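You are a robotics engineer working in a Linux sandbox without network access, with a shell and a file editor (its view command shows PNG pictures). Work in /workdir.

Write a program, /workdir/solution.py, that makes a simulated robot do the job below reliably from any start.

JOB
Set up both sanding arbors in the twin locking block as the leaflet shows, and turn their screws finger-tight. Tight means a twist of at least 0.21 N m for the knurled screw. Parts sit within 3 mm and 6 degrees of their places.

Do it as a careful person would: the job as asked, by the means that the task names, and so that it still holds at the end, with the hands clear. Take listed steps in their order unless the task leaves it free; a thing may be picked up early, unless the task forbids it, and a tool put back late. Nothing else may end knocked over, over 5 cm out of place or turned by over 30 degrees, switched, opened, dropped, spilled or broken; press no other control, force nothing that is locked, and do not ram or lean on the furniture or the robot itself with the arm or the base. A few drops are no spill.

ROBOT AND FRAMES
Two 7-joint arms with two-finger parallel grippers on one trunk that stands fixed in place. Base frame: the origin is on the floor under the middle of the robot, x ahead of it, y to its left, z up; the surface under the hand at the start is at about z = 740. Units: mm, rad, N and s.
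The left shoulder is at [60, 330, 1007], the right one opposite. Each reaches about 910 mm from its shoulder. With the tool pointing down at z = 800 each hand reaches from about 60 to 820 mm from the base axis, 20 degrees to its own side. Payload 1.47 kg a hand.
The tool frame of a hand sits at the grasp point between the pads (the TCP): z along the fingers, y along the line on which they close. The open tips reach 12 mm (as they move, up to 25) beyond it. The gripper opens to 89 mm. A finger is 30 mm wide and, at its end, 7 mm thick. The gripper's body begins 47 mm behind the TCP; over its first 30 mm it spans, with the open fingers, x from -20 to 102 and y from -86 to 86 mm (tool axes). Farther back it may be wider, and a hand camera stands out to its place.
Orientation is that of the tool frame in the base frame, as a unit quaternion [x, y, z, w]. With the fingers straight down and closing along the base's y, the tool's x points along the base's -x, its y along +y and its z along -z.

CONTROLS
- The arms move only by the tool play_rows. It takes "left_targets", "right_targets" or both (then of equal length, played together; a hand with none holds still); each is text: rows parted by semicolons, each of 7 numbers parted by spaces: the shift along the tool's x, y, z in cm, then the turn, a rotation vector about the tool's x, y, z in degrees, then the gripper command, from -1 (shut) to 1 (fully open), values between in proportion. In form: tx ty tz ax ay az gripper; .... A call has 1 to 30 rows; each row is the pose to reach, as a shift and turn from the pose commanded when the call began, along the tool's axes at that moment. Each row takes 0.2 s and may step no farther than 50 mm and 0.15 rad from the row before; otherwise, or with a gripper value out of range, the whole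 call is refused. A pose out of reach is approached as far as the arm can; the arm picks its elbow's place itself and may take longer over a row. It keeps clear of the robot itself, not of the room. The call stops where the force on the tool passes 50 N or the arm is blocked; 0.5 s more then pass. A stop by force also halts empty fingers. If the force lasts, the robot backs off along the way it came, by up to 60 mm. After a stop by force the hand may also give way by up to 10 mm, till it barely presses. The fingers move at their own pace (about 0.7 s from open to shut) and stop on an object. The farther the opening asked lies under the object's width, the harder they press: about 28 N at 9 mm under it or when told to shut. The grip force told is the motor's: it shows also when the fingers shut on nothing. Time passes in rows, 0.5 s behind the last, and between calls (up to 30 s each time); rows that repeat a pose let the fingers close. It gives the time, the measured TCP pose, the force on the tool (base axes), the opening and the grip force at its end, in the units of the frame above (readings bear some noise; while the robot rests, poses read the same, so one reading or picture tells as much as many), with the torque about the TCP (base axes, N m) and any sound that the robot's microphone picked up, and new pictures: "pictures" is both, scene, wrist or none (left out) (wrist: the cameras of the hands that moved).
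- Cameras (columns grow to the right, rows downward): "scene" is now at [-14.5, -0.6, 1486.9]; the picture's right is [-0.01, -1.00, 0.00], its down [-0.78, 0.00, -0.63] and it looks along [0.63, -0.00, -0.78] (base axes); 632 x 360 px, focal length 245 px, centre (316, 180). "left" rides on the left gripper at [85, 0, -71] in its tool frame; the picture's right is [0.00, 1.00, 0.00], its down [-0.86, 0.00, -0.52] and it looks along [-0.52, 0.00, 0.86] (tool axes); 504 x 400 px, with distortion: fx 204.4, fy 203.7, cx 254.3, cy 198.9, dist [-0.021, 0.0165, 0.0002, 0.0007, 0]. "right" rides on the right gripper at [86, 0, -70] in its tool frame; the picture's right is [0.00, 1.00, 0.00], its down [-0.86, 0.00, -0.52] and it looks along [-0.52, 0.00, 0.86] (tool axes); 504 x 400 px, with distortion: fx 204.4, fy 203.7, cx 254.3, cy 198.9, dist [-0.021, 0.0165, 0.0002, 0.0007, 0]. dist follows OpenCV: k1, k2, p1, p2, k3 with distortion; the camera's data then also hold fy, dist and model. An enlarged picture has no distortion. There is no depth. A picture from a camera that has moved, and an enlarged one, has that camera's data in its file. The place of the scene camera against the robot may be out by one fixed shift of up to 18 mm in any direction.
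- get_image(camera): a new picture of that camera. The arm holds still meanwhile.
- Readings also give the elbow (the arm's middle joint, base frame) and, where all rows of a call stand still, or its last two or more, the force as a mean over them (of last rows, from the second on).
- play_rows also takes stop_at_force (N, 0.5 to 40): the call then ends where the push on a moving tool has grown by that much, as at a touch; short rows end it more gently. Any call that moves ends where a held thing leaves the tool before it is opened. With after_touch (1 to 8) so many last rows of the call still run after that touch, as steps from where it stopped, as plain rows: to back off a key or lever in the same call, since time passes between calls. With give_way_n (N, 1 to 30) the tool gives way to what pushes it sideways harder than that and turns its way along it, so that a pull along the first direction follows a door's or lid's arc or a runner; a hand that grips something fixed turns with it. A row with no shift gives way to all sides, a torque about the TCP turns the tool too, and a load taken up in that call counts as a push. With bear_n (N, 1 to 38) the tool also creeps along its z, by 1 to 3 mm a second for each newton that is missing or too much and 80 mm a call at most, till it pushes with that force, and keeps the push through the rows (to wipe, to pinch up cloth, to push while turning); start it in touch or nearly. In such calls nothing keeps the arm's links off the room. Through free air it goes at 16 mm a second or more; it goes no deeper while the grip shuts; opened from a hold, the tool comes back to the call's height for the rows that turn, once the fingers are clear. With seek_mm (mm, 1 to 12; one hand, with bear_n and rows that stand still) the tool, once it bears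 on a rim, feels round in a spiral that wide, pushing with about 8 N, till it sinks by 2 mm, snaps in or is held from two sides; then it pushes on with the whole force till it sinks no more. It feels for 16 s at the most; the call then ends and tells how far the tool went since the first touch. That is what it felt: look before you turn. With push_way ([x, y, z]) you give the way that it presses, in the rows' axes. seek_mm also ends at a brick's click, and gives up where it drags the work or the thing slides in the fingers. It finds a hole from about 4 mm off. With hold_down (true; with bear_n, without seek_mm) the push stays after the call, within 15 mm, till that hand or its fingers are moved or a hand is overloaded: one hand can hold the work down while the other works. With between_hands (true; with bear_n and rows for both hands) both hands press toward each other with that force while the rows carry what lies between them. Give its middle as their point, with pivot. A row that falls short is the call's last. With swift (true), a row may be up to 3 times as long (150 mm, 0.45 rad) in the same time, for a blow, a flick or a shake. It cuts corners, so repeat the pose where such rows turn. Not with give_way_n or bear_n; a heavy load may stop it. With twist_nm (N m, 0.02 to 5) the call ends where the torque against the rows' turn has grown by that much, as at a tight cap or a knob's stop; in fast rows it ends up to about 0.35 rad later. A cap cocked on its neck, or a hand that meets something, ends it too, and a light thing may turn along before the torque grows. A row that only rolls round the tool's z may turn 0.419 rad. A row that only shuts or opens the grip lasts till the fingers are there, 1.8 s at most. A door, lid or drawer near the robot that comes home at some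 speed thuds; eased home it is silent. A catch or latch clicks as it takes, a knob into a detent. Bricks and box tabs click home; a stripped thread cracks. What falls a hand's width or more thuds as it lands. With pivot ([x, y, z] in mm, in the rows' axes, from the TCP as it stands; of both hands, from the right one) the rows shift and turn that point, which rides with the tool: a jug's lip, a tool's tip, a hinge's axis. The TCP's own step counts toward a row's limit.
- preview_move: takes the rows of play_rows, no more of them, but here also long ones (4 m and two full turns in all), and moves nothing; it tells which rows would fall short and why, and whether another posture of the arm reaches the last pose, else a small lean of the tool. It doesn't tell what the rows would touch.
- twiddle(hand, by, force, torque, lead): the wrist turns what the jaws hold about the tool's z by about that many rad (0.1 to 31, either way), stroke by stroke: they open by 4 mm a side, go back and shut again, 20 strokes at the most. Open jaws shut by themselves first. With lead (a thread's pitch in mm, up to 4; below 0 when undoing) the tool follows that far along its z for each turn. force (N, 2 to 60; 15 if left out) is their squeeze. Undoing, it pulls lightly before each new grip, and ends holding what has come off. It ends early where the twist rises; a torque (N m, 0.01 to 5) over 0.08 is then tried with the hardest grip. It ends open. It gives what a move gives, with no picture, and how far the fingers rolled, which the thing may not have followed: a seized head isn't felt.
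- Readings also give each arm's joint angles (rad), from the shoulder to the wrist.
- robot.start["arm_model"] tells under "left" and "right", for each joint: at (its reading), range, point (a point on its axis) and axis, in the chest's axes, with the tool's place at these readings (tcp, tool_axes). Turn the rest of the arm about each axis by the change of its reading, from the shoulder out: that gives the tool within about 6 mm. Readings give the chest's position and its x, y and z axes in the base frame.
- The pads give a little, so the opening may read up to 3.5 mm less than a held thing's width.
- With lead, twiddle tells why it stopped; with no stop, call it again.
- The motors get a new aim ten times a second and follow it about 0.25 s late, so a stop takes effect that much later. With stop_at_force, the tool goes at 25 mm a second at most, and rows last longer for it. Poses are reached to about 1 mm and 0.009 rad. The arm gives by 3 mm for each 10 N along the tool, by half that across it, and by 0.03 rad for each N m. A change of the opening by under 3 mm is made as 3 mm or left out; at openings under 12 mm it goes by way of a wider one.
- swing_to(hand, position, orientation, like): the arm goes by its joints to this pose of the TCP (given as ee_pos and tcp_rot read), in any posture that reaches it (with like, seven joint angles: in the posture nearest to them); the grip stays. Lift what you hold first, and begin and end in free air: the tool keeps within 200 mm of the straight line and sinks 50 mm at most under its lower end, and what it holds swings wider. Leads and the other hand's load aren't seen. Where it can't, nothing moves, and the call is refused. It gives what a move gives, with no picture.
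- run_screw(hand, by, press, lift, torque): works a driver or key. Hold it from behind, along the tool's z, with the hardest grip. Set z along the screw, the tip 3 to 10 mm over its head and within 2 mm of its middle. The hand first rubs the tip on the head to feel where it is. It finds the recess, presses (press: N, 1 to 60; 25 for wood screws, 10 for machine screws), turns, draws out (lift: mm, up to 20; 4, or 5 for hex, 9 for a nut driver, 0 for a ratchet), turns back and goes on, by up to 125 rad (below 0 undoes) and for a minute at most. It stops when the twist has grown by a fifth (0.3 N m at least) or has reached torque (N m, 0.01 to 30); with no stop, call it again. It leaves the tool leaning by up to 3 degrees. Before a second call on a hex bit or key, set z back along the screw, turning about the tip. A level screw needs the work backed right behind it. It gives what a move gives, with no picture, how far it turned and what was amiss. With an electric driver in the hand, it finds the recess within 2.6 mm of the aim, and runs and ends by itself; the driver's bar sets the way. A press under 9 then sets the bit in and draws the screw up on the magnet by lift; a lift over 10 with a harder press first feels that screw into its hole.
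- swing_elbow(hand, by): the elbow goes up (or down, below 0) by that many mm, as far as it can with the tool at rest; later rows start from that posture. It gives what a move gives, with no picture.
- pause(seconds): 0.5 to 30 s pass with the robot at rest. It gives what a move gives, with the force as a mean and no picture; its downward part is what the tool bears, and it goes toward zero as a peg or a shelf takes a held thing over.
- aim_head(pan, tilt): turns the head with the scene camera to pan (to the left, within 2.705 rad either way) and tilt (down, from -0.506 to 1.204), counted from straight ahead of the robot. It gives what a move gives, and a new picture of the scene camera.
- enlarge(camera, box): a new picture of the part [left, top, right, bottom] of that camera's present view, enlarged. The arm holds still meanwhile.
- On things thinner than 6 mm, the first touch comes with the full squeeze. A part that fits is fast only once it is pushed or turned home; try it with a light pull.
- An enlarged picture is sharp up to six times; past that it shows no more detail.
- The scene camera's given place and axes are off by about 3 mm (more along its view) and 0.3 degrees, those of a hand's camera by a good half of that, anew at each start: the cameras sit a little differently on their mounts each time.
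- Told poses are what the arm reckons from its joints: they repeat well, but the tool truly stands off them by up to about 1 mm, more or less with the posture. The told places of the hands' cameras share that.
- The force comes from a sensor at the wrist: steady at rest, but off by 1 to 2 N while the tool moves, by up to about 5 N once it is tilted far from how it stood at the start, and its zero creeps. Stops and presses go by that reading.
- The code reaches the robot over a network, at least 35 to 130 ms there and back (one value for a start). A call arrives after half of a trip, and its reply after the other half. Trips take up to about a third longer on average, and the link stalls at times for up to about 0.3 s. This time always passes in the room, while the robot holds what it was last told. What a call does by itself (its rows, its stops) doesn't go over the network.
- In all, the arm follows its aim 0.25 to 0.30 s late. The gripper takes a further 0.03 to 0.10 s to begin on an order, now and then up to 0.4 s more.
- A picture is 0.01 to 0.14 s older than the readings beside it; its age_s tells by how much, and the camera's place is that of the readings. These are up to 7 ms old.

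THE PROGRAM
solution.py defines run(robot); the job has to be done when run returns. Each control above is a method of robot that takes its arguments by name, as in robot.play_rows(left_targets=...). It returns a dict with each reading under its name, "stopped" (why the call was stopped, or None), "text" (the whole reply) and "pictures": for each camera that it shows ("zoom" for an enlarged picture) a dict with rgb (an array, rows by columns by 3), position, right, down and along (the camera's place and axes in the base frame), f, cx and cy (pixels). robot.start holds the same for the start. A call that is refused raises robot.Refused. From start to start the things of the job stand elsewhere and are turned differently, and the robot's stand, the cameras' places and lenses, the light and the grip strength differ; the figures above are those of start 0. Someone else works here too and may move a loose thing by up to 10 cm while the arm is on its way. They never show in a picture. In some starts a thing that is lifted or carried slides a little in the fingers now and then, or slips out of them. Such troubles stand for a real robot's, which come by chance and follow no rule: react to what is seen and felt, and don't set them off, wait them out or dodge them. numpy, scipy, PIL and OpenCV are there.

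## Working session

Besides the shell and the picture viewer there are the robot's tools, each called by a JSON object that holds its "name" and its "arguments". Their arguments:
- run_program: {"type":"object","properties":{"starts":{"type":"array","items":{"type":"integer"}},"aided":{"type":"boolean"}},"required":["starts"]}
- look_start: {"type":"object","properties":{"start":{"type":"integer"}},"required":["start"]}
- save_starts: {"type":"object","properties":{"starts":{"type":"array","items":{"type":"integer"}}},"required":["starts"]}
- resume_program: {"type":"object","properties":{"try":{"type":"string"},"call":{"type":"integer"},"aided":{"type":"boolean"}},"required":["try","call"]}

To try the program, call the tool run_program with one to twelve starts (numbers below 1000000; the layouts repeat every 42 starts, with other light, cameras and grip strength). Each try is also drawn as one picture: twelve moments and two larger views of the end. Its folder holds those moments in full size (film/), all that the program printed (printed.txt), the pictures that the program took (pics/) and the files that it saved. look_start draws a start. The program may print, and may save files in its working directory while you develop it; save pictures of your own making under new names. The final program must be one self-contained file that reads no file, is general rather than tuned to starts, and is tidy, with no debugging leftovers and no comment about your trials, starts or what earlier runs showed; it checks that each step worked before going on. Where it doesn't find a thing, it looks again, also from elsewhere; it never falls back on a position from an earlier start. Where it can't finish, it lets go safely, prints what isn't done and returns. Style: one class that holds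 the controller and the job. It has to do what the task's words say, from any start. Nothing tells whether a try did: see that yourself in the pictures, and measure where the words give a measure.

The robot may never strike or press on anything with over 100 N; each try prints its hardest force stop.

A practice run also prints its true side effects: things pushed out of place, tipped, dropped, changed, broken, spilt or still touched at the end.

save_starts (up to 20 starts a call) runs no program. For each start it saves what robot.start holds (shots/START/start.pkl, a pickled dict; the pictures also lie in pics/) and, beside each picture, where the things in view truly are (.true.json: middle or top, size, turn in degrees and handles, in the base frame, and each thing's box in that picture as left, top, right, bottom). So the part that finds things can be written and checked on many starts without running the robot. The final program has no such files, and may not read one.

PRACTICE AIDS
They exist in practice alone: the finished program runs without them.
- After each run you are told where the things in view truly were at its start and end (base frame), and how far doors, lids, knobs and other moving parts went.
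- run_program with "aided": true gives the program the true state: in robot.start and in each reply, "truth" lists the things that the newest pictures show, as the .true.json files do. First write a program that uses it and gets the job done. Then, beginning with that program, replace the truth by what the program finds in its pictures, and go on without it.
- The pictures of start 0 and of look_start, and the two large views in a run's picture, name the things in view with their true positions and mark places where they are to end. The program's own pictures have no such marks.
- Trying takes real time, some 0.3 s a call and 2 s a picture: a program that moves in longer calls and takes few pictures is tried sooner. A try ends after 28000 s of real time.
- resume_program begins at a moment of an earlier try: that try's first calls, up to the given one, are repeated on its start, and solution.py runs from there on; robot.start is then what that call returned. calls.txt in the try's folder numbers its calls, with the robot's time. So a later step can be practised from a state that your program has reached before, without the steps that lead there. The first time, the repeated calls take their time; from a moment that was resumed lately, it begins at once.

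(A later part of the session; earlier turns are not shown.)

```bash
cd /workdir; sed -n 1,520p dev/main.py
```

```text
"""Sets up the two sanding arbors in the twin locking block as the leaflet shows.

Lengths are in mm and angles in degrees unless a name says otherwise.
"""
from contextlib import suppress
from functools import cache

import cv2
import numpy as np
from scipy.ndimage import gaussian_filter1d, maximum_filter, uniform_filter1d
from scipy.optimize import least_squares
from scipy.spatial.transform import Rotation

TABLE = 740.0
UP = np.array([0.0, 0.0, 1.0])
DOWN = np.diag([-1.0, 1.0, -1.0])
SIDE = {"left": 1.0, "right": -1.0}
OTHER = {"left": "right", "right": "left"}

# Loose parts. rims: (radius, depth under the top) of the edges that show from above.
# band: the radii between which the top has its colour.
DRUM_RIMS = ((11.15, 0), (16.75, 0))
PARTS = {
    "red drum": dict(width=56, height=20, rims=DRUM_RIMS, band=(19, 25), colour="red"),
    "blue drum": dict(width=56, height=20, rims=DRUM_RIMS, band=(19, 25), colour="blue"),
    "green drum": dict(width=56, height=18, rims=DRUM_RIMS, band=(19, 25), colour="green"),
    "bearing": dict(width=50, height=12, rims=((11.2, 0), (21.35, 0), (24.15, 0)), band=(16, 19.5), colour="orange"),
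    "silver ring": dict(width=36, height=9, rims=((11.15, 0), (17.25, 0)), band=(12.7, 16), colour="steel"),
    "black ring": dict(width=36, height=15, rims=((11.15, 0), (17.85, 0), (17.85, 14.5)), band=(12.7, 16),
                       colour="black"),
    "washer": dict(width=34, height=10, rims=((4.45, 0), (16.2, 0)), band=(7, 14), colour="yellow"),
    "upturned washer": dict(width=34, height=10, rims=((11.3, 0), (16.4, 0)), band=(12.5, 15.5), colour="yellow"),
    "screw": dict(width=28, height=17, rims=((3.1, 0), (13.75, 0), (13.75, 17)), band=(6, 11), colour="black"),
}
# Colours as (hue, its tolerance, least saturation) in the plane of log(red/green) and log(blue/green).
HUES = {"red": (-14, 24, 0.35), "blue": (125, 35, 0.25), "green": (-135, 35, 0.25),
        "orange": (-55, 22, 0.42), "yellow": (-80, 24, 0.55)}
# The leaflet's steps 3 to 5, in their order.
RECIPE = (("A", "black ring"), ("A", "bearing"), ("B", "silver ring"), ("B", "blue drum"),
          ("A", "silver ring"), ("A", "red drum"), ("B", "silver ring"), ("B", "green drum"),
          ("A", "washer"), ("B", "washer"))

SOCKET_RIMS = ((16.3, 0), (20.75, 0))
SOCKET_Z = TABLE + 88
SOCKET_PITCH = 132.0
SPINDLE_RIMS = ((4.97, 0), (9.55, 0))
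COLLAR_RIMS = ((18.3, 59.5),)
SPINDLE_LENGTH = 59.5
ARBOR_STAND_TOP = TABLE + 181     # top of an arbor that stands in its stand
ARBOR_SEATED_TOP = TABLE + 189    # and of one that is locked in the block
SCREW_STAND_TOP = TABLE + 43      # top of a screw that stands in its stand
SCREW_LENGTH = 37.0
THREAD_PITCH = 1.25
TIGHT_NM = 0.27                   # the job asks for 0.21; the rest allows for the wrist sensor
FIRM_NM = 0.4
SOFT_SQUEEZE = 5.0
TRAVEL_Z = TABLE + 270
MEETING = np.array([490.0, 0.0, TABLE + 360])
LEANS = (0.0, 12.0, -12.0, 24.0, -24.0)

# The arm: shoulder to wrist when stretched, and the wrist's place behind and beside the TCP.
ARM_SPAN, WRIST_BEHIND, WRIST_BESIDE = 651.0, 247.0, 76.0


class Setback(Exception):
    """A step did not work and may be tried again."""


class Missing(Setback):
    """A thing is not where it was."""


class Slipped(Missing):
    """A thing has left the fingers."""


class GiveUp(Exception):
    """The job cannot be carried on."""


class ArborJob:
    """Controls both arms, reads their cameras and carries out the leaflet's steps."""

    def __init__(self, robot):
        self.robot = robot
        self.state = robot.start
        self.aim = {hand: self.pose(hand) for hand in SIDE}
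        self.opening = {hand: 89.0 for hand in SIDE}
        self.held = {hand: None for hand in SIDE}
        self.roll_zero = {hand: self.state[hand + "_joint angles"][6] for hand in SIDE}
        self.shoulder = {hand: np.add(self.state["chest position"], self.state["arm_model"][hand]["point"][0])
                         for hand in SIDE}
        self.mount = {hand: self.read_mount(hand) for hand in SIDE}
        self.camera_error = {}
        self.table_colour = {}
        self.sockets = {}
        self.spindles = {hand: {} for hand in SIDE}
        self.stacks = {"A": [], "B": []}
        self.overviews = []
        self.things = []
        self.stands = {}
        self.to_do = []
        self.failed_grasps = []
        self.screw_heights = {}

    # ------------------------------------------------------------------ moving

    def pose(self, hand):
        return (np.array(self.state[hand + "_ee_pos"], float),
                Rotation.from_quat(self.state[hand + "_tcp_rot"]).as_matrix())

    def place_of(self, hand):
        return self.pose(hand)[0]

    @staticmethod
    def turn(axis, degrees):
        return Rotation.from_euler(axis, degrees, degrees=True).as_matrix()

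    def attitude(self, yaw, lean=0.0):
        """The tool pointing down, turned by yaw, and tipped about its closing line so that the camera rises."""
        return self.turn("z", yaw) @ DOWN @ self.turn("y", lean)

    def wrist_yaw(self, hand, place, roll=20.0):
        """The yaw at this place with the last joint rolled so far from its stop."""
        return float(np.degrees(np.arctan2(*(place - self.shoulder[hand])[1::-1]))) + SIDE[hand] * roll

    def spare_reach(self, hand, place, rot):
        """How far the arm is from being stretched in this pose."""
        out = place - self.shoulder[hand]
        beside = out - (out @ rot[:, 2]) * rot[:, 2]
        wrist = out - WRIST_BEHIND * rot[:, 2] - WRIST_BESIDE * beside / np.linalg.norm(beside)
        return ARM_SPAN - float(np.linalg.norm(wrist))

    def ceiling(self, hand, place, rot, z):
        """The highest pose over this place, up to z, that the arm reaches."""
        while z > place[2] and self.spare_reach(hand, np.array([*place[:2], z]), rot) < 8:
            z -= 3
        return np.array([*place[:2], max(z, place[2])])

    def drawn_in(self, hand, place):
        """The place, or the nearest one toward the shoulder that the upright hand reaches."""
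        place = np.array(place, float)
        while self.spare_reach(hand, place, DOWN) < 12:
            place[:2] += 0.01 * (self.shoulder[hand] - place)[:2]
        return place

    def stances(self, hand, place):
        """The leans with which the hand reaches this place, least first, each with the yaw that points it outward."""
        yaws = {lean: self.wrist_yaw(hand, place, 180 if lean > 0 else 20) for lean in LEANS}
        reached = {lean: yaw for lean, yaw in yaws.items() if self.spare_reach(hand, place, self.attitude(yaw, lean)) > 12}
        return reached or {30.0: self.wrist_yaw(hand, place, 180)}

    def yaw_of(self, hand):
        """The hand's turn about the vertical, with the full turns counted by the last joint."""
        closing = self.aim[hand][1][:, 1]
        yaw = np.degrees(np.arctan2(-closing[0], closing[1]))
        by_joint = SIDE[hand] * np.degrees(self.state[hand + "_joint angles"][6] - self.roll_zero[hand])
        return yaw + 360 * np.round((by_joint - yaw) / 360)

    @staticmethod
    def tip_length(opening):
        """How far the finger tips reach beyond the TCP at this opening."""
        return float(np.interp(opening, (22, 36, 48, 57, 66, 89), (25.3, 24.5, 23.1, 21.7, 19.8, 12.7)))

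    def play(self, hand, poses, **options):
        """Plays poses given in the base frame; returns why the call stopped, or None."""
        start, start_rot = self.aim[hand]
        grip = np.clip(self.opening[hand] / 44.5 - 1, -1, 1)
        rows = []
        for place, rot in poses:
            shift = start_rot.T @ (place - start) / 10
            twist = Rotation.from_matrix(start_rot.T @ rot).as_rotvec(degrees=True)
            rows.append(" ".join(f"{value:.4f}" for value in (*shift, *twist, grip)))
        self.state = self.robot.play_rows(**{hand + "_targets": "; ".join(rows)}, **options)
        (place, rot), (wanted, wanted_rot) = self.pose(hand), poses[-1]
        miss = Rotation.from_matrix(wanted_rot.T @ rot).as_rotvec()
        if self.state["stopped"] or np.linalg.norm(place - wanted) > 2.5 or np.linalg.norm(miss) > 0.03:
            self.aim[hand] = place, rot
        else:
            self.aim[hand] = (wanted + 0.35 * (place - wanted),
                              wanted_rot @ Rotation.from_rotvec(0.35 * miss).as_matrix())
        self.dbg_state(hand, options)  #DBG
        if self.held[hand] and not self.holds(hand):
            self.held[hand] = None
            raise Slipped("it slipped out of the fingers")
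        return self.state["stopped"]

    def line_of_poses(self, hand, place, yaw, lean, step, rot):
        start, start_rot = self.aim[hand]
        swing = 0.0 if yaw is None else yaw - self.yaw_of(hand)
        end_rot = rot if yaw is None else self.attitude(yaw, lean)
        rest = Rotation.from_matrix(start_rot.T @ self.turn("z", -swing) @ end_rot).as_rotvec()
        angle = abs(np.radians(swing)) + np.linalg.norm(rest)
        count = int(np.ceil(max(np.linalg.norm(place - start) / step, angle / 0.135, 1e-3)))
        paces = np.array([0.35, 0.7] + [1.0] * (count - 1) + [0.7, 0.35]) if count > 2 else np.ones(count)
        return [(start + share * (place - start),
                 self.turn("z", share * swing) @ start_rot @ Rotation.from_rotvec(share * rest).as_matrix())
                for share in np.cumsum(paces) / paces.sum()]

    def glide(self, hand, place, yaw=None, lean=0.0, step=40.0, rot=None, **options):
        """Goes in a straight line, turning to a yaw and lean or to the axes rot; with neither it does not turn."""
        rot = self.aim[hand][1] if rot is None else rot
        for _ in range(5):
            poses = self.line_of_poses(hand, np.asarray(place, float), yaw, lean, step, rot)
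            stopped = self.play(hand, poses if len(poses) <= 30 else poses[:24], **options)
            if stopped or len(poses) <= 30:
                break
        return stopped

    def move(self, hand, place, yaw=None, lean=0.0, step=40.0, rot=None):
        """A move through free air, which has to arrive."""
        rot = self.aim[hand][1] if rot is None else rot
        end_rot = rot if yaw is None else self.attitude(yaw, lean)
        for _ in range(3):
            stopped = self.glide(hand, place, yaw, lean, step, rot)
            if stopped and "force" in stopped:
                break
            miss = Rotation.from_matrix(end_rot.T @ self.pose(hand)[1]).magnitude()
            if miss < 0.05 and np.linalg.norm(self.place_of(hand) - place) < 3:
                return
        raise Setback(f"the {hand} hand did not get where it was sent")

    def stay(self, hand, rows=1, **options):
        return self.play(hand, [self.aim[hand]] * rows, **options)

    def lower(self, hand, z, force, step=5.0):
        """Goes straight down to z or to a touch; returns how far above z it ended."""
        self.glide(hand, [*self.aim[hand][0][:2], z], step=step, stop_at_force=force)
        return self.place_of(hand)[2] - z

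    def descend(self, hand, place, step=5.0):
        """Goes straight down to the height of a place where the hand should meet nothing."""
        if self.lower(hand, place[2], 7, step) > 2.5:
            raise Missing("the hand met something on the way down")

    def press(self, hand, force, **options):
        """Bears straight down, however the hand leans."""
        self.stay(hand, 3, bear_n=force, push_way=(self.aim[hand][1].T @ -UP).round(4).tolist(), **options)

    def swivel(self, hand, axis, degrees, **options):
        """Turns the hand about the upright axis through this point."""
        place, rot = self.aim[hand]
        turns = [self.turn("z", angle) for angle in np.linspace(0, degrees, int(abs(degrees) / 4) + 2)[1:]]
        return self.play(hand, [(axis + turn @ (place - axis), turn @ rot) for turn in turns], **options)

    def rise(self, hand, z, step=30.0):
        goal = self.ceiling(hand, *self.aim[hand], z)
        if self.place_of(hand)[2] < goal[2] - 2:
            self.move(hand, goal, step=step)

    def travel(self, hand, place, yaw=None, lean=0.0, over=TRAVEL_Z):
        """Goes up, across and down; the other hand leaves the bench first."""
        other = OTHER[hand]
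        yaw = self.wrist_yaw(hand, place) if yaw is None else yaw
        if SIDE[hand] * (place[1] - self.place_of(other)[1]) < 360 or SIDE[hand] * place[1] < 150:
            self.park(other)
        if np.linalg.norm(self.place_of(hand)[:2] - place[:2]) > 45 or abs(self.yaw_of(hand) - yaw) > 10:
            self.rise(hand, over)
            above = self.ceiling(hand, place, self.attitude(yaw, lean), over)
            if above[2] > place[2] + 2:
                self.move(hand, above, yaw, lean)
        self.move(hand, place, yaw, lean)

    def park(self, hand):
        rest = np.array([360.0, 400.0 * SIDE[hand], TRAVEL_Z + 70])
        if np.linalg.norm(self.place_of(hand) - rest) > 20:
            self.rise(hand, TRAVEL_Z)
            self.move(hand, rest, self.wrist_yaw(hand, rest))

    def is_tangled(self, hand, limit):
        """Whether the first joint has strayed from the way that the arm points, toward its stop."""
        pointing = -SIDE[hand] * np.radians(self.wrist_yaw(hand, self.place_of(hand), 0))
        return abs(self.state[hand + "_joint angles"][0] - pointing) > limit

    def untangle(self, hand):
        """Away from the bench, swings the arm into its plain posture."""
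        self.park(hand)
        place, rot = self.pose(hand)
        angles = self.state[hand + "_joint angles"]
        plain = [-SIDE[hand] * np.radians(self.wrist_yaw(hand, place, 0)), -0.4, 0.0, 2.2, 0.0, 1.4, angles[6]]
        with suppress(self.robot.Refused):
            self.state = self.robot.swing_to(hand=hand, position=place.tolist(), like=np.array(plain).tolist(),
                                             orientation=Rotation.from_matrix(rot).as_quat().tolist())
        self.aim[hand] = self.pose(hand)
        self.log("UNTANGLE", hand, angles, self.state[hand + "_joint angles"])  #DBG

    def set_fingers(self, hand, opening):
        self.held[hand] = None
        self.opening[hand] = opening
        self.stay(hand, 2)

    def grasp(self, hand, width, yaw, lean, soft=False):
        """Shuts the fingers and checks that a thing of this width is between them; a soft one is held lightly."""
        opening = self.opening[hand]
        self.set_fingers(hand, width - SOFT_SQUEEZE if soft else 0.0)
        self.log("grasp", width, self.state[hand + "_grip_width"], self.state[hand + "_gripper_force"])  #DBG
        self.held[hand] = dict(width=width, place=self.place_of(hand), yaw=yaw, lean=lean, opening=opening)
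        if not self.holds(hand) or self.state[hand + "_grip_width"] > width + 2:
            self.set_fingers(hand, opening)
            raise Missing("the fingers did not close on it")

    def holds(self, hand):
        return (self.state[hand + "_grip_width"] > 0.85 * self.held[hand]["width"] - 1
                and self.state[hand + "_gripper_force"] > 0.8)

    def put_back(self, hand):
        """Sets what the hand holds down where it was taken from."""
        origin = self.held[hand]
        try:
            self.rise(hand, TRAVEL_Z, step=10)
            above = self.ceiling(hand, origin["place"], self.attitude(origin["yaw"], origin["lean"]), TRAVEL_Z)
            self.travel(hand, above, origin["yaw"], origin["lean"])
            if self.lower(hand, origin["place"][2] - 3, 9) > 8:
                self.press(hand, 6, seek_mm=5)
        except Setback:
            self.lower(hand, TABLE + 27, 9)
        self.set_fingers(hand, origin["opening"])

    # ----------------------------------------------------------------- cameras

    def read_mount(self, hand):
        """The hand camera's place and axes in the tool frame."""
        picture = self.robot.start["pictures"][hand]
        place, rot = self.pose(hand)
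        axes = np.array([picture["right"], picture["down"], picture["along"]], float)
        return dict(place=rot.T @ (np.array(picture["position"]) - place), axes=axes @ rot,
                    f=picture["f"], cx=picture["cx"], cy=picture["cy"], size=picture["rgb"].shape[1::-1])

    def picture(self, hand, point, span):
        """An enlarged picture from a hand's camera that shows about span mm round the point."""
        mount, (place, rot) = self.mount[hand], self.pose(hand)
        ray = mount["axes"] @ (rot.T @ (np.asarray(point) - place) - mount["place"])
        middle = np.array([mount["cx"], mount["cy"]]) + mount["f"] * ray[:2] / ray[2]
        size = np.array(mount["size"], float)
        half = size / 2 * np.clip(span * mount["f"] / ray[2] / size[1], 1 / 6, 0.9)
        middle = np.clip(middle, half, size - half)
        box = [int(round(value)) for value in (*(middle - half), *(middle + half))]
        taken = self.robot.enlarge(camera=hand, box=box)["pictures"]["zoom"]
        self.dbg_pic(hand, taken)  #DBG
        return self.make_view(hand, taken)

    def make_view(self, hand, taken):
        mount = self.mount[hand]
        axes = np.array([taken["right"], taken["down"], taken["along"]], float)
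        rot = axes.T @ mount["axes"]
        error = self.camera_error.get(hand, np.zeros(6))
        rgb = np.asarray(taken["rgb"], np.float32)
        return dict(hand=hand, rgb=rgb, tone=cv2.GaussianBlur(np.log(rgb + 25), (0, 0), 0.7), rot=rot,
                    tcp=np.array(taken["position"]) - rot @ mount["place"],
                    eye=np.array(taken["position"]) + rot @ error[:3],
                    axes=axes @ Rotation.from_rotvec(rot @ error[3:]).as_matrix().T,
                    f=taken["f"], centre=np.array([taken["cx"], taken["cy"]]) - 0.5)

    @staticmethod
    def project(view, points):
        rays = (np.asarray(points) - view["eye"]) @ view["axes"].T
        return (view["centre"] + view["f"] * rays[..., :2] / np.maximum(rays[..., 2:], 1.0)).astype(np.float32)

    def sample(self, view, points, layer="tone"):
        """Picture values at a two-dimensional array of points, and which of these are in view."""
        pixels = self.project(view, points)
        inside = ((pixels >= 2) & (pixels <= np.array(view["rgb"].shape[1::-1]) - 3)).all(-1)
        return cv2.remap(view[layer], pixels, None, cv2.INTER_LINEAR, borderMode=cv2.BORDER_REPLICATE), inside

    @staticmethod
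    def pixel_size(view, point):
        return float((np.asarray(point) - view["eye"]) @ view["axes"][2] / view["f"])

    @staticmethod
    def rings_of_points(centre, radii, count=36, rot=np.eye(3)):
        angles = np.arange(count) * 2 * np.pi / count
        spokes = np.stack([np.cos(angles), np.sin(angles), np.zeros(count)], 1) @ rot.T
        return np.asarray(centre) + spokes[:, None] * np.asarray(radii, float)[:, None]

    def edge_field(self, view, centre, half, cell):
        """Edge directions (as doubled angles, scaled to at most 1) in a level plane."""
        steps = [np.arange(-count, count + 1) * cell for count in np.ceil(np.asarray(half) / cell).astype(int)]
        grid = np.stack([*np.meshgrid(*steps, indexing="ij"), np.zeros((len(steps[0]), len(steps[1])))], -1)
        flat, inside = self.sample(view, grid + centre)
        flat = cv2.GaussianBlur(flat, (0, 0), 0.8)
        gx, gy = cv2.Sobel(flat, cv2.CV_32F, 0, 1), cv2.Sobel(flat, cv2.CV_32F, 1, 0)
        xx, yy, xy = (gx * gx).sum(-1), (gy * gy).sum(-1), (gx * gy).sum(-1)
        floor = 4 * np.median((xx + yy)[inside]) + 0.002 if inside.any() else 1.0
        scale = inside / (xx + yy + floor)
        return ((xx - yy) * scale).astype(np.float32), (2 * xy * scale).astype(np.float32), grid[..., :2]

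    def match_rims(self, view, centre, reach, rims, least):
        """Places within reach of centre where level circles fit the edges: (score, place), best first."""
        centre = np.asarray(centre, float)
        cell = max(self.pixel_size(view, centre), 0.3) if np.max(reach) < 60 else 0.8
        border = max(radius for radius, _ in rims) + 2 * cell
        total = 0.0
        for depth in {depth for _, depth in rims}:
            along, across, grid = self.edge_field(view, centre - depth * UP, np.full(2, border) + reach, cell)
            span = np.arange(-int(border / cell), int(border / cell) + 1) * cell
            x, y = np.meshgrid(span, span, indexing="ij")
            bands = [np.exp(-((np.hypot(x, y) - radius) / cell) ** 2) for radius, d in rims if d == depth]
            weight, angle = sum(band / band.sum() for band in bands) / len(rims), 2 * np.arctan2(y, x)
            total = total + (cv2.filter2D(along, -1, (weight * np.cos(angle)).astype(np.float32))
                             + cv2.filter2D(across, -1, (weight * np.sin(angle)).astype(np.float32)))
        peaks = (total == maximum_filter(total, 2 * int(4 / cell) + 1)) & (total > least)
        peaks &= (np.abs(grid) <= reach).all(-1)
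        found = [(float(score), centre + [*offset, 0.0]) for score, offset in zip(total[peaks], grid[peaks])]
        return sorted(found, key=lambda match: -match[0])

    def rim_points(self, view, centre, rot, rims, reach):
        """The strongest edge near each rim, sector by sector: rows of (x, y, z, radius, depth, weight)."""
        pixel = self.pixel_size(view, centre)
        step = pixel / 4
        margin, count = 14, int(reach / step) + 1
        offsets = np.arange(-count - margin, count + margin + 1) * step
        rows = []
        for radius, depth in rims:
            middle = centre - depth * rot[:, 2]
            values, inside = self.sample(view, self.rings_of_points(middle, radius + offsets, 240, rot))
            values = uniform_filter1d(values, 5, axis=0, mode="wrap")[::5]
            slope = np.linalg.norm(gaussian_filter1d(values, 4.0, axis=1, order=1), axis=2) * 4
            slope = slope[:, margin:-margin]
            spokes = self.rings_of_points(np.zeros(3), [1.0], 240, rot)[::5, 0]
            for spoke, profile, seen in zip(spokes, slope, inside[::5].all(1)):
                peak = int(np.argmax(profile))
                if seen and 0 < peak < 2 * count:
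                    before, top, after = profile[peak - 1:peak + 2]
                    shift = peak - count + 0.5 * (before - after) / min(before - 2 * top + after, -1e-9)
                    rows.append([*(middle + (radius + shift * step) * spoke), radius, depth, min(top / 0.05, 1.0)])
        return np.array(rows).reshape(-1, 6)

    def fit_rims(self, view, centre, rims, z_doubt=0.0, tilt_doubt=0.0, rot=np.eye(3)):
        """Refines a round thing's pose from its rims; returns its top's middle, axis and the share that fits."""
        centre = np.asarray(centre, float)
        pixel = self.pixel_size(view, centre)
        doubts = np.maximum([z_doubt, np.radians(tilt_doubt)], 1e-4)

        def pose_of(values):
            return centre + values[:3], Rotation.from_rotvec(values[3] * view["rot"][:, 1]).as_matrix() @ rot

        def gaps(values, points):
            top, frame = pose_of(values)
            middles = top - points[:, 4:5] * frame[:, 2]
            rays = points[:, :3] - view["eye"]
            lengths = (middles - view["eye"]) @ frame[:, 2] / (rays @ frame[:, 2])
            return np.linalg.norm(view["eye"] + rays * lengths[:, None] - middles, axis=1) - points[:, 3]

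        def residuals(values, points, scale):
            scaled = gaps(values, points) / scale
            return np.r_[points[:, 5] * np.sign(scaled) * np.sqrt(np.log1p(scaled ** 2)), values[2:] / doubts]

        values = np.zeros(4)
        for reach, scale in ((0.6 + 2 * pixel, 2 * pixel), (0.3 + 1.5 * pixel, pixel), (0.2 + 1.5 * pixel, pixel / 2)):
            points = self.rim_points(view, *pose_of(values), rims, reach)
            if len(points) < 12:
                return centre, rot[:, 2], 0.0
            values = least_squares(residuals, values, args=(points, scale), x_scale=[1, 1, 1, 0.05]).x
        share = points[np.abs(gaps(values, points)) < 0.1 + pixel / 2, 5].sum() / (48 * len(rims))
        top, frame = pose_of(values)
        return top, frame[:, 2], float(share)

    def locate(self, view, centre, reach, rims, z_doubt=0.0, tilt_doubt=0.0, least=0.3):
        """The best fit of these rims near centre as (middle of the top, axis, share), or None."""
        centre = np.asarray(centre, float)
        sight = (centre - view["eye"]) / (centre - view["eye"])[2]
        levels = np.arange(-int(z_doubt), int(z_doubt) + 1) * 2.0
        matches = [match for level in levels
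                   for match in self.match_rims(view, centre + level * sight, reach, rims, 0.12)[:2]]
        matches.sort(key=lambda match: -match[0])
        fits = [self.fit_rims(view, place, rims, z_doubt, tilt_doubt) for _, place in matches[:3]]
        best = max(fits, key=lambda fit: fit[2], default=None)
        self.log("locate", centre, "->", best, [round(m[0], 2) for m in matches[:3]])  #DBG
        return best if best and best[2] >= least else None

    def tints(self, view, points):
        """Mean colours along each row of points as logarithms: brightness against the table's,
        red over green and blue over green against steel's. NaN where a row is out of view."""
        colours, inside = self.sample(view, points, "rgb")
        logs = np.log((colours.mean(1) + 5) / (self.table_colour[view["hand"]] + 5))
        tints = np.stack([logs.mean(1), logs[:, 0] - logs[:, 1] + 0.19, logs[:, 2] - logs[:, 1] - 0.2], 1)
        return np.where(inside.all(1)[:, None], tints, np.nan)

    def band_tints(self, view, centre, band):
        return self.tints(view, self.rings_of_points(centre, np.linspace(*band, 5), 24))

    @staticmethod
    def has_colour(tints, colour):
        light, red, blue = np.moveaxis(tints, -1, 0)
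        if colour == "black":
            return (light < 0) & (np.hypot(red, blue) < 0.16) | (light < -0.4) & (red < 0.22) & (blue > -0.22)
        if colour == "steel":
            return (light > 0) & (np.hypot(red, blue) < 0.16)
        hue, tolerance, least = HUES[colour]
        off_hue = (np.degrees(np.arctan2(blue, red)) - hue + 180) % 360 - 180
        return (np.abs(off_hue) < tolerance) & (np.hypot(red, blue) > least) & (light > -0.9)

    def colour_share(self, view, centre, band, colour):
        """The share of a circular band that has this colour."""
        return float(np.mean(self.has_colour(self.band_tints(view, centre, band), colour)))

    def looks_like(self, view, top, kind):
        return self.colour_share(view, top, PARTS[kind]["band"], PARTS[kind]["colour"])

    # ----------------------------------------------------------- finding things

    def in_block_frame(self, points):
        """Points as (away from the robot, from socket B toward A, z), from the middle of the block."""
        across = (self.sockets["A"] - self.sockets["B"])[:2]
        across = across / np.linalg.norm(across)
        flat = np.asarray(points)[..., :2] - (self.sockets["A"] + self.sockets["B"])[:2] / 2
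        return np.stack([flat @ [across[1], -across[0]], flat @ across, np.asarray(points)[..., 2]], -1)

    def block_yaw(self):
        across = self.sockets["A"] - self.sockets["B"]
        return float(np.degrees(np.arctan2(-across[0], across[1])))

    def is_hidden(self, eye, point, margin=0.0):
        """Whether the block, what stands on it or the leaflet lies between the camera and the point."""
        sight = point + np.linspace(0.02, 0.9, 90)[:, None] * (eye - point)
        return bool(self.fixture_distance(sight).min() < margin)

    def find_sockets(self, view, centre, reach):
        matches = self.match_rims(view, [*centre[:2], SOCKET_Z], reach, SOCKET_RIMS, 0.25)
        places = [place for _, place in matches if self.colour_share(view, place + 8 * UP, (29, 36), "yellow") > 0.8
```

```bash
cd /workdir; sed -n 520,880p dev/main.py
```

```text
        places = [place for _, place in matches if self.colour_share(view, place + 8 * UP, (29, 36), "yellow") > 0.8
                  and self.colour_share(view, place, (2, 12), "yellow") < 0.5]
        for left in places:
            for right in places:
                if left[1] - right[1] > 90 and abs(np.linalg.norm(left - right) - SOCKET_PITCH) < 6:
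                    return {name: self.fit_rims(view, place, SOCKET_RIMS)[0]
                            for name, place in (("A", left), ("B", right))}
        return None

    def find_arbors(self, view, centre, reach):
        found = []
        for score, place in self.match_rims(view, [*centre[:2], ARBOR_STAND_TOP], reach, SPINDLE_RIMS, 0.4)[:12]:
            face, hole = self.band_tints(view, place, (6.3, 8.2)), self.band_tints(view, place, (0.5, 3))
            collar = self.band_tints(view, place - SPINDLE_LENGTH * UP, (13, 17))
            if np.mean(self.has_colour(face, "steel")) > 0.7 and np.mean(face[:, 0] - hole[:, 0]) > 0.3:
                if np.mean(np.hypot(*collar.T[1:]) < 0.15) > 0.65 and self.match_rims(view, place, 2.5, COLLAR_RIMS, 0.25):
                    found.append(dict(kind="arbor", top=place, score=score))
        return found

    def find_parts(self, view, centre, reach):
        found = []
        for kind, part in PARTS.items():
            z = SCREW_STAND_TOP if kind == "screw" else TABLE + part["height"]
            radius = part["width"] / 2
            for score, place in self.match_rims(view, [*centre[:2], z], reach, part["rims"], 0.33)[:40]:
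                if self.looks_like(view, place, kind) < 0.8 or self.is_hidden(view["eye"], place, -2):
                    continue
                if (np.abs(self.in_block_frame(place)[:2]) < (52, 139)).all():
                    continue
                if self.colour_share(view, place, (radius + 3, radius + 5), part["colour"]) > 0.65:
                    continue
                if kind == "screw" and self.colour_share(view, place, (1, 5), "black") < 0.6:
                    continue
                found.append(dict(kind=kind, top=place, score=score))
        kept = []
        for thing in sorted(found, key=lambda t: -t["score"] - 0.15 * (PARTS[t["kind"]]["width"] > 45)):
            if not any(self.covers(view, other, thing["top"]) for other in kept):
                kept.append(thing)
        return kept

    @staticmethod
    def covers(view, thing, point):
        """Whether the line of sight to the point runs through the thing."""
        arbor = thing["kind"] == "arbor"
        width, height = (44, 100) if arbor else (PARTS[thing["kind"]][key] for key in ("width", "height"))
        sight = (point - view["eye"]) / (point - view["eye"])[2]
        passing = point + (thing["top"][2] - np.linspace(0, height, 6) - point[2])[:, None] * sight
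        return bool(np.linalg.norm(passing[:, :2] - thing["top"][:2], axis=1).min() < width / 2)

    def take_stock(self, view, centre, reach):
        """Replaces what is known about this patch of the table by what the picture shows."""
        arbors = self.find_arbors(view, centre, reach) if len(self.to_do_of("arbor")) else []
        arbors = [arbor for arbor in arbors if self.fixture_distance(arbor["top"][None])[0] > 15]
        parts = [part for part in self.find_parts(view, centre, reach)
                 if not any(self.covers(view, arbor, part["top"]) for arbor in arbors)]
        found = arbors + parts

        def is_outdated(thing):
            if any(np.linalg.norm(thing["top"] - new["top"]) < 22 for new in found):
                return True
            return ((np.abs(thing["top"] - centre)[:2] < np.asarray(reach) - 5).all()
                    and self.sample(view, self.rings_of_points(thing["top"], [30.0], 8))[1].all()
                    and not self.is_hidden(view["eye"], thing["top"], 15))

        self.things = [thing for thing in self.things if not is_outdated(thing)] + found
        for kind, pitch in (("arbor", 90), ("screw", 60)):
            tops = [thing["top"] for thing in self.things if thing["kind"] == kind]
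            if len(tops) == 2 and abs(np.linalg.norm(tops[0] - tops[1]) - pitch) < 8:
                self.stands[kind] = tops
        self.log("stock", [(t["kind"], t["top"][:2].round().tolist(), round(t["score"], 2)) for t in found])  #DBG

    def to_do_of(self, kind):
        return [step for step in self.to_do if step[1] == kind]

    def overview(self, hand, x, y):
        """A picture from high above (x, y), and the patch of table that it shows."""
        self.rise(hand, TRAVEL_Z)
        self.opening[hand] = 89.0
        place = self.drawn_in(hand, [x - 25, y, TABLE + 360])
        self.travel(hand, place)
        view = self.picture(hand, [*place[:2], TABLE], 500)
        if hand not in self.table_colour:
            patch = self.rings_of_points([x - 40, y, TABLE], np.linspace(10, 110, 40), 120)
            colours, inside = self.sample(view, patch, "rgb")
            logs = np.log(colours[inside] + 5)
            brown = (np.abs(logs[:, 0] - logs[:, 1] - 0.26) < 0.16) & (np.abs(logs[:, 2] - logs[:, 1] + 0.24) < 0.16)
            self.table_colour[hand] = np.median(colours[inside][brown if brown.mean() > 0.15 else slice(None)], 0)
        return view, np.array([x + 20, y, TABLE]), np.array([250.0, 300.0])

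    def survey(self, x=545.0, y=200.0):
        self.overviews += [self.overview(hand, x, SIDE[hand] * y) for hand in SIDE]
        for overview in self.overviews:
            self.sockets = self.sockets or self.find_sockets(*overview) or {}
        while self.sockets and self.overviews:
            self.take_stock(*self.overviews.pop(0))

    def known(self, kind):
        """The things of this kind on the table, however they lie."""
        return [thing for thing in self.things if thing["kind"].endswith(kind)]

    def search(self, found):
        """Looks over the table from one place after another until found() holds."""
        for x, y in ((545, 200), (480, 60), (620, 300), (620, 100), (470, 330)):
            if found():
                return True
            self.survey(x, y)
        return bool(found())

    # -------------------------------------------------------------- keeping clear

    @staticmethod
    def box_distance(points, middle, half, top):
        """Signed distance from points to an upright box that stands on the table."""
        beyond = np.concatenate([np.abs(points[:, :2] - middle) - half, points[:, 2:] - top], 1)
        return np.linalg.norm(np.maximum(beyond, 0), axis=1) + np.minimum(beyond.max(1), 0)

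    @staticmethod
    def post_distance(points, middle, radius, top):
        beyond = np.stack([np.linalg.norm(points[:, :2] - middle[:2], axis=1) - radius, points[:, 2] - top], 1)
        return np.linalg.norm(np.maximum(beyond, 0), axis=1) + np.minimum(beyond.max(1), 0)

    def fixture_distance(self, points):
        """Distance to the block, the arbors in it, and the leaflet with its shelf behind it."""
        local = self.in_block_frame(points)
        slope = (local[:, 2] - (TABLE + 80) - (local[:, 0] - 92) * 1.373) / 1.7
        distances = [self.box_distance(local, [0, 0], [45, 132], TABLE + 10),
                     self.box_distance(local, [190, 0], [102, 218], TABLE + 80),
                     np.maximum(self.box_distance(local, [189, 0], [97, 210], TABLE + 345), slope)]
        for name, across in (("A", SOCKET_PITCH / 2), ("B", -SOCKET_PITCH / 2)):
            distances.append(self.box_distance(local, [0, across], [40, 40], TABLE + 98))
            if (name, "arbor") not in self.to_do:
                distances.append(self.post_distance(local, [0, across], 28, ARBOR_SEATED_TOP + 24))
        return np.min(distances, 0)

    def clearance(self, points, ignoring):
        distances = [self.fixture_distance(points)]
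        for thing in self.things:
            if thing is not ignoring:
                radius = 20 if thing["kind"] == "arbor" else PARTS[thing["kind"]]["width"] / 2
                distances.append(self.post_distance(points, thing["top"], radius, thing["top"][2]))
        for kind, half, top in (("arbor", [85, 40], TABLE + 80), ("screw", [55, 20], TABLE + 26)):
            if kind in self.stands and (ignoring is None or ignoring["kind"] != kind):
                first, second = self.stands[kind]
                frame = self.turn("z", np.degrees(np.arctan2(*(second - first)[1::-1])))
                distances.append(self.box_distance((points - (first + second) / 2 * [1, 1, 0]) @ frame, [0, 0], half, top))
        return float(np.min(distances))

    @cache
    def hand_points(self, opening):
        """Points on the undersides of the fingers, linkage, body and camera, in the tool frame."""
        inner, knuckle = opening / 2, 60 + 0.3 * opening
        slabs = ((-15, 15, inner, inner + 7, self.tip_length(opening)), (-15, 15, inner, inner + 15, 6),
                 (-12, 12, inner, inner + 22, -8), (-12, 12, inner, inner + 36, -28), (-7, 7, 40, knuckle, -42),
                 (-24, 24, 0, 54, -46), (-38, 38, 0, 54, -85), (-60, -35, 0, 24, -85), (68, 112, 0, 17, -50),
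                 (37, 70, 0, 7, -85), (-48, 48, 0, 62, -135), (-60, 60, 55, 62, -250))
        points = [(x, sign * y, z) for x0, x1, y0, y1, z in slabs for sign in (1, -1)
                  for x in np.linspace(x0, x1, int((x1 - x0) / 8) + 2)
                  for y in np.linspace(y0, y1, int((y1 - y0) / 8) + 2)]
        return np.array(points)

    def grip_place(self, kind, top, rot):
        """The TCP for taking a part with the finger tips just short of its underside.
        A leaning hand takes it nearer the tips' lower corner."""
        part = PARTS[kind]
        short = 3.0 if part["height"] > 15 else 1.3
        tip = self.tip_length(part["width"])
        contact = rot @ [-np.clip(25 * rot[2, 0], -5, 5), 0.0, tip - 6]
        lowest = -tip * rot[2, 2] + 15 * abs(rot[2, 0])
        return np.array([*(top - contact)[:2], top[2] - part["height"] + lowest + short])

    def grasp_merit(self, hand, thing, place, yaw, lean, opening):
        """How good a grasp is: by the room round the hand, the reach, the camera's view and earlier failures."""
        rot = self.attitude(yaw, lean)
        room = self.clearance(self.hand_points(opening) @ rot.T + place, thing)
        eye = place + rot @ self.mount[hand]["place"] + 48 * UP
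        failures = sum(hand == other and abs(yaw - old) < 25 and np.linalg.norm(top - thing["top"]) < 10
                       for other, old, top in self.failed_grasps)
        return (min(room, 12) + 3 * min(room - 4, 0) + min(self.spare_reach(hand, place + 160 * UP, rot) - 8, 0)
                - 30 * self.is_hidden(eye, thing["top"], 8) - 15 * failures)

    def plan_grasp(self, hand, thing, name):
        """The best way for this hand to take a part to this arbor: (merit, yaw, lean, opening)."""
        plans = []
        for lean in self.stances(hand, self.arbor_top(name) + 52 * UP):
            cost = 6 + abs(lean) / 4 if lean else 0
            if plans and max(plans)[0] > 12 - cost:
                break
            for roll in np.arange(10, 345, 7.5):
                yaw = self.wrist_yaw(hand, thing["top"], roll)
                place = self.grip_place(thing["kind"], thing["top"], self.attitude(yaw, lean))
                for spare in (14, 9):
                    opening = PARTS[thing["kind"]]["width"] + spare
                    merit = self.grasp_merit(hand, thing, place, yaw, lean, opening)
                    plans.append((merit - cost - abs(roll - 20) / 70 - (14 - spare) / 2.5, yaw, lean, opening))
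        return max(plans)

    # ------------------------------------------------------------------- arbors

    def flats_yaw(self, view, top):
        """The direction in which the flats of an arbor's flanges face, and how clearly they show."""
        toward = np.degrees(np.arctan2(*(view["eye"] - top)[1::-1]))
        yaws, along = toward + np.arange(-75, 75.1, 1.0), np.linspace(-9.5, 9.5, 20)
        normals = np.stack([np.cos(np.radians(yaws)), np.sin(np.radians(yaws)), 0 * yaws], 1)
        tangents = np.cross(UP, normals)
        pixel = self.pixel_size(view, top - 90 * UP)
        offsets = 21.0 + np.arange(-2.5, 2.5, pixel / 2)
        scores = np.zeros(len(yaws))
        for depth in (86.0, 89.0, 98.0, 101.0):
            points = (top - depth * UP + normals[:, None, None] * offsets[:, None]
                      + tangents[:, None, None] * along[:, None, None])
            values = self.sample(view, points.reshape(-1, len(offsets), 3))[0].reshape(len(yaws), len(along), -1, 3)
            slope = gaussian_filter1d(values, 2.0, axis=2, order=1)
            ends = [np.linalg.norm(piece.mean(1), axis=2) for piece in np.split(slope, 4, axis=1)]
            scores += (np.minimum(np.linalg.norm(slope.mean(1), axis=2), 1.5 * np.min(ends, 0)) ** 2).sum(1)
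        scores = gaussian_filter1d(scores, 1.5)
        best = int(np.argmax(scores))
        rival = scores[np.abs(yaws - yaws[best]) > 15].max()
        return (yaws[best] + 90) % 180 - 90, float(scores[best] / rival)

    def look_at_arbor(self, hand, top, reach):
        """Measures an arbor's top and the turn of its flats from close by."""
        self.opening[hand] = 60.0
        sights = []
        for roll in (15, 50):
            yaw = self.wrist_yaw(hand, top, roll)
            place = self.drawn_in(hand, top + self.turn("z", yaw) @ [-25.0, 0.0, 50.0])
            self.travel(hand, place, yaw, over=place[2])
            view = self.picture(hand, top - 42 * UP, 115)
            fit = self.locate(view, top, reach, SPINDLE_RIMS, z_doubt=4.0, least=0.5)
            if fit is None:
                raise Missing("the arbor is not where it was")
            sights.append((*self.flats_yaw(view, fit[0]), fit[0]))
            self.log("flats", sights[-1])  #DBG
            if sights[-1][1] > 3:
                break
        flats, _, top = max(sights, key=lambda sight: sight[1])
        return top, flats

    def plan_carry(self, hand, top, goal, twist):
        """The yaw for gripping an arbor, and the lean, with which the hand reaches the goal once turned by twist."""
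        plans = []
        for lean in (0.0, 12.0, 18.0, 24.0, 30.0):
            for roll in np.arange(15, 290, 5):
                yaw = self.wrist_yaw(hand, top, roll)
                if 15 <= SIDE[hand] * (yaw + twist - self.wrist_yaw(hand, goal, 0)) <= 290:
                    spare = min(self.spare_reach(hand, np.array([*top[:2], goal[2]]), self.attitude(yaw, lean)),
                                self.spare_reach(hand, goal, self.attitude(yaw + twist, lean)))
                    plans.append((min(spare, 25) - lean / 3 - roll / 100, yaw, lean))
        return max(plans)[1:]

    def seat_arbor(self, name):
        if not self.search(lambda: self.known("arbor")):
            raise GiveUp("no arbor is to be seen")
        socket = self.sockets[name]
        arbor = min(self.known("arbor"), key=lambda thing: np.linalg.norm(thing["top"] - socket))
        hand = "left" if self.in_block_frame(arbor["top"])[1] > -SOCKET_PITCH else "right"
        if hand not in self.camera_error:
            self.calibrate(hand, arbor["top"])
            self.measure_sockets(hand)
            socket = self.sockets[name]
        self.rise(hand, TRAVEL_Z)
        top, flats = self.look_at_arbor(hand, arbor["top"], 12)
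        twist = (self.block_yaw() - flats + 90) % 180 - 90
        yaw, lean = self.plan_carry(hand, top, np.array([*socket[:2], TRAVEL_Z]), twist)
        self.log("carry", yaw, lean, twist)  #DBG
        self.opening[hand] = 50.0
        self.travel(hand, top + 45 * UP, yaw, lean, over=top[2] + 45)
        self.descend(hand, top - 26 * UP)
        self.grasp(hand, 22, yaw, lean)
        self.things = [thing for thing in self.things if thing is not arbor]
        self.rise(hand, TRAVEL_Z, step=15)
        self.travel(hand, np.array([*socket[:2], TRAVEL_Z]), yaw + twist, lean)
        self.insert_arbor(hand, socket, yaw + twist, lean)
        self.set_fingers(hand, 50.0)
        self.rise(hand, ARBOR_SEATED_TOP + 50)
        top = self.arbor_top(name)
        self.stay(hand)
        fit = self.locate(self.picture(hand, top, 48), top, 6, SPINDLE_RIMS, z_doubt=4.0, least=0.5)
        self.log("arbor seated", fit and fit[0] - top)  #DBG
        if fit is None:
            raise Missing("the arbor does not stand in its socket")
        if fit[0][2] > ARBOR_SEATED_TOP + 4:
            self.things.append(dict(kind="arbor", top=fit[0], score=1.0))
            raise Setback("the arbor has not gone down into its pocket")

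    def insert_arbor(self, hand, socket, yaw, lean):
        """Lowers the held arbor into the socket, and turns it to and fro until its flats drop into the pocket."""
        self.stay(hand)
        offset = 26 * UP
        view = self.picture(hand, self.place_of(hand) + offset, 50)
        fit = self.locate(view, view["tcp"] + offset, 8, SPINDLE_RIMS, z_doubt=6.0, tilt_doubt=2.0)
        if fit:
            offset = fit[0] - view["tcp"]
        self.log("arbor in hand", offset, fit and fit[1])  #DBG
        self.move(hand, [*(socket - offset)[:2], TRAVEL_Z - 6], yaw, lean)
        seated = ARBOR_SEATED_TOP - offset[2]
        left = self.lower(hand, seated - 4, 12) - 4
        self.log("arbor left", left)  #DBG
        for twist in (0, 6, -6, 14, -14, 25, -25):
            if left < 2.0:
                break
            self.glide(hand, self.aim[hand][0] + 2 * UP, yaw + twist, lean, twist_nm=0.4)
            self.press(hand, 9, give_way_n=3)
            left = self.place_of(hand)[2] - seated
            self.log("arbor twist", twist, left)  #DBG
        if left > 25:
            raise Setback("the arbor does not go into its socket")

    # ---------------------------------------------------------------- measuring

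    def calibrate(self, hand, top):
        """Finds how the hand's camera truly sits by looking at one spindle from several sides."""
        self.rise(hand, TRAVEL_Z)
        self.opening[hand] = 60.0
        sights = []
        for roll, height in ((20, 90), (20, 38), (75, 38), (130, 38), (130, 90)):
            self.travel(hand, self.drawn_in(hand, top + height * UP), self.wrist_yaw(hand, top, roll), over=top[2] + 36)
            self.stay(hand)
            view = self.picture(hand, top, 45)
            fit = self.locate(view, top, 9, SPINDLE_RIMS, z_doubt=2.5, least=0.5)
            if fit:
                sights.append((view, fit[0] - view["eye"]))

        def residuals(values):
            misses = []
            for view, ray in sights:
                ray = Rotation.from_rotvec(view["rot"] @ values[3:6]).apply(ray)
                miss = top + values[6:] - view["eye"] - view["rot"] @ values[:3] - ray
                range_miss = miss @ ray / (ray @ ray) * ray
                misses.extend((miss - range_miss) / 0.15 + range_miss / 1.0)
            return np.r_[misses, values[:3] / 2.0, values[3:6] / 0.004, values[8] / 0.5]

        result = least_squares(residuals, np.zeros(9), loss="soft_l1", x_scale=[1] * 3 + [0.01] * 3 + [1] * 3)
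        self.log("calib", hand, result.x[:3], np.degrees(result.x[3:6]), top + result.x[6:], result.fun.round(1))  #DBG
        if len(sights) < 4 or np.abs(result.fun).max() > 10:
            raise Missing("the arbor is not where it was")
        self.camera_error[hand] = result.x[:6]

    def measure_sockets(self, hand):
        for name, socket in list(self.sockets.items()):
            self.travel(hand, self.drawn_in(hand, socket + 130 * UP))
            fit = self.locate(self.picture(hand, socket, 70), socket, 8, SOCKET_RIMS)
            if fit:
                self.sockets[name] = fit[0]

    def stack_top_height(self, name):
        return ARBOR_SEATED_TOP - SPINDLE_LENGTH + sum(PARTS[kind]["height"] for kind in self.stacks[name])

    def arbor_top(self, name):
        return np.array([*self.sockets[name][:2], ARBOR_SEATED_TOP])

    def arbor_stance(self, hand, name, lean=None):
        """The yaw and lean with which the hand works on this arbor; the least lean unless one is given."""
        top = self.arbor_top(name)
        lean = next(iter(self.stances(hand, top + 52 * UP))) if lean is None else lean
        return self.wrist_yaw(hand, top, 180 if lean > 0 else 20), lean

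    def look_down_on(self, hand, name):
        self.rise(hand, ARBOR_SEATED_TOP + 52)
        self.opening[hand] = 66.0
        self.travel(hand, self.arbor_top(name) + 52 * UP, *self.arbor_stance(hand, name))
```

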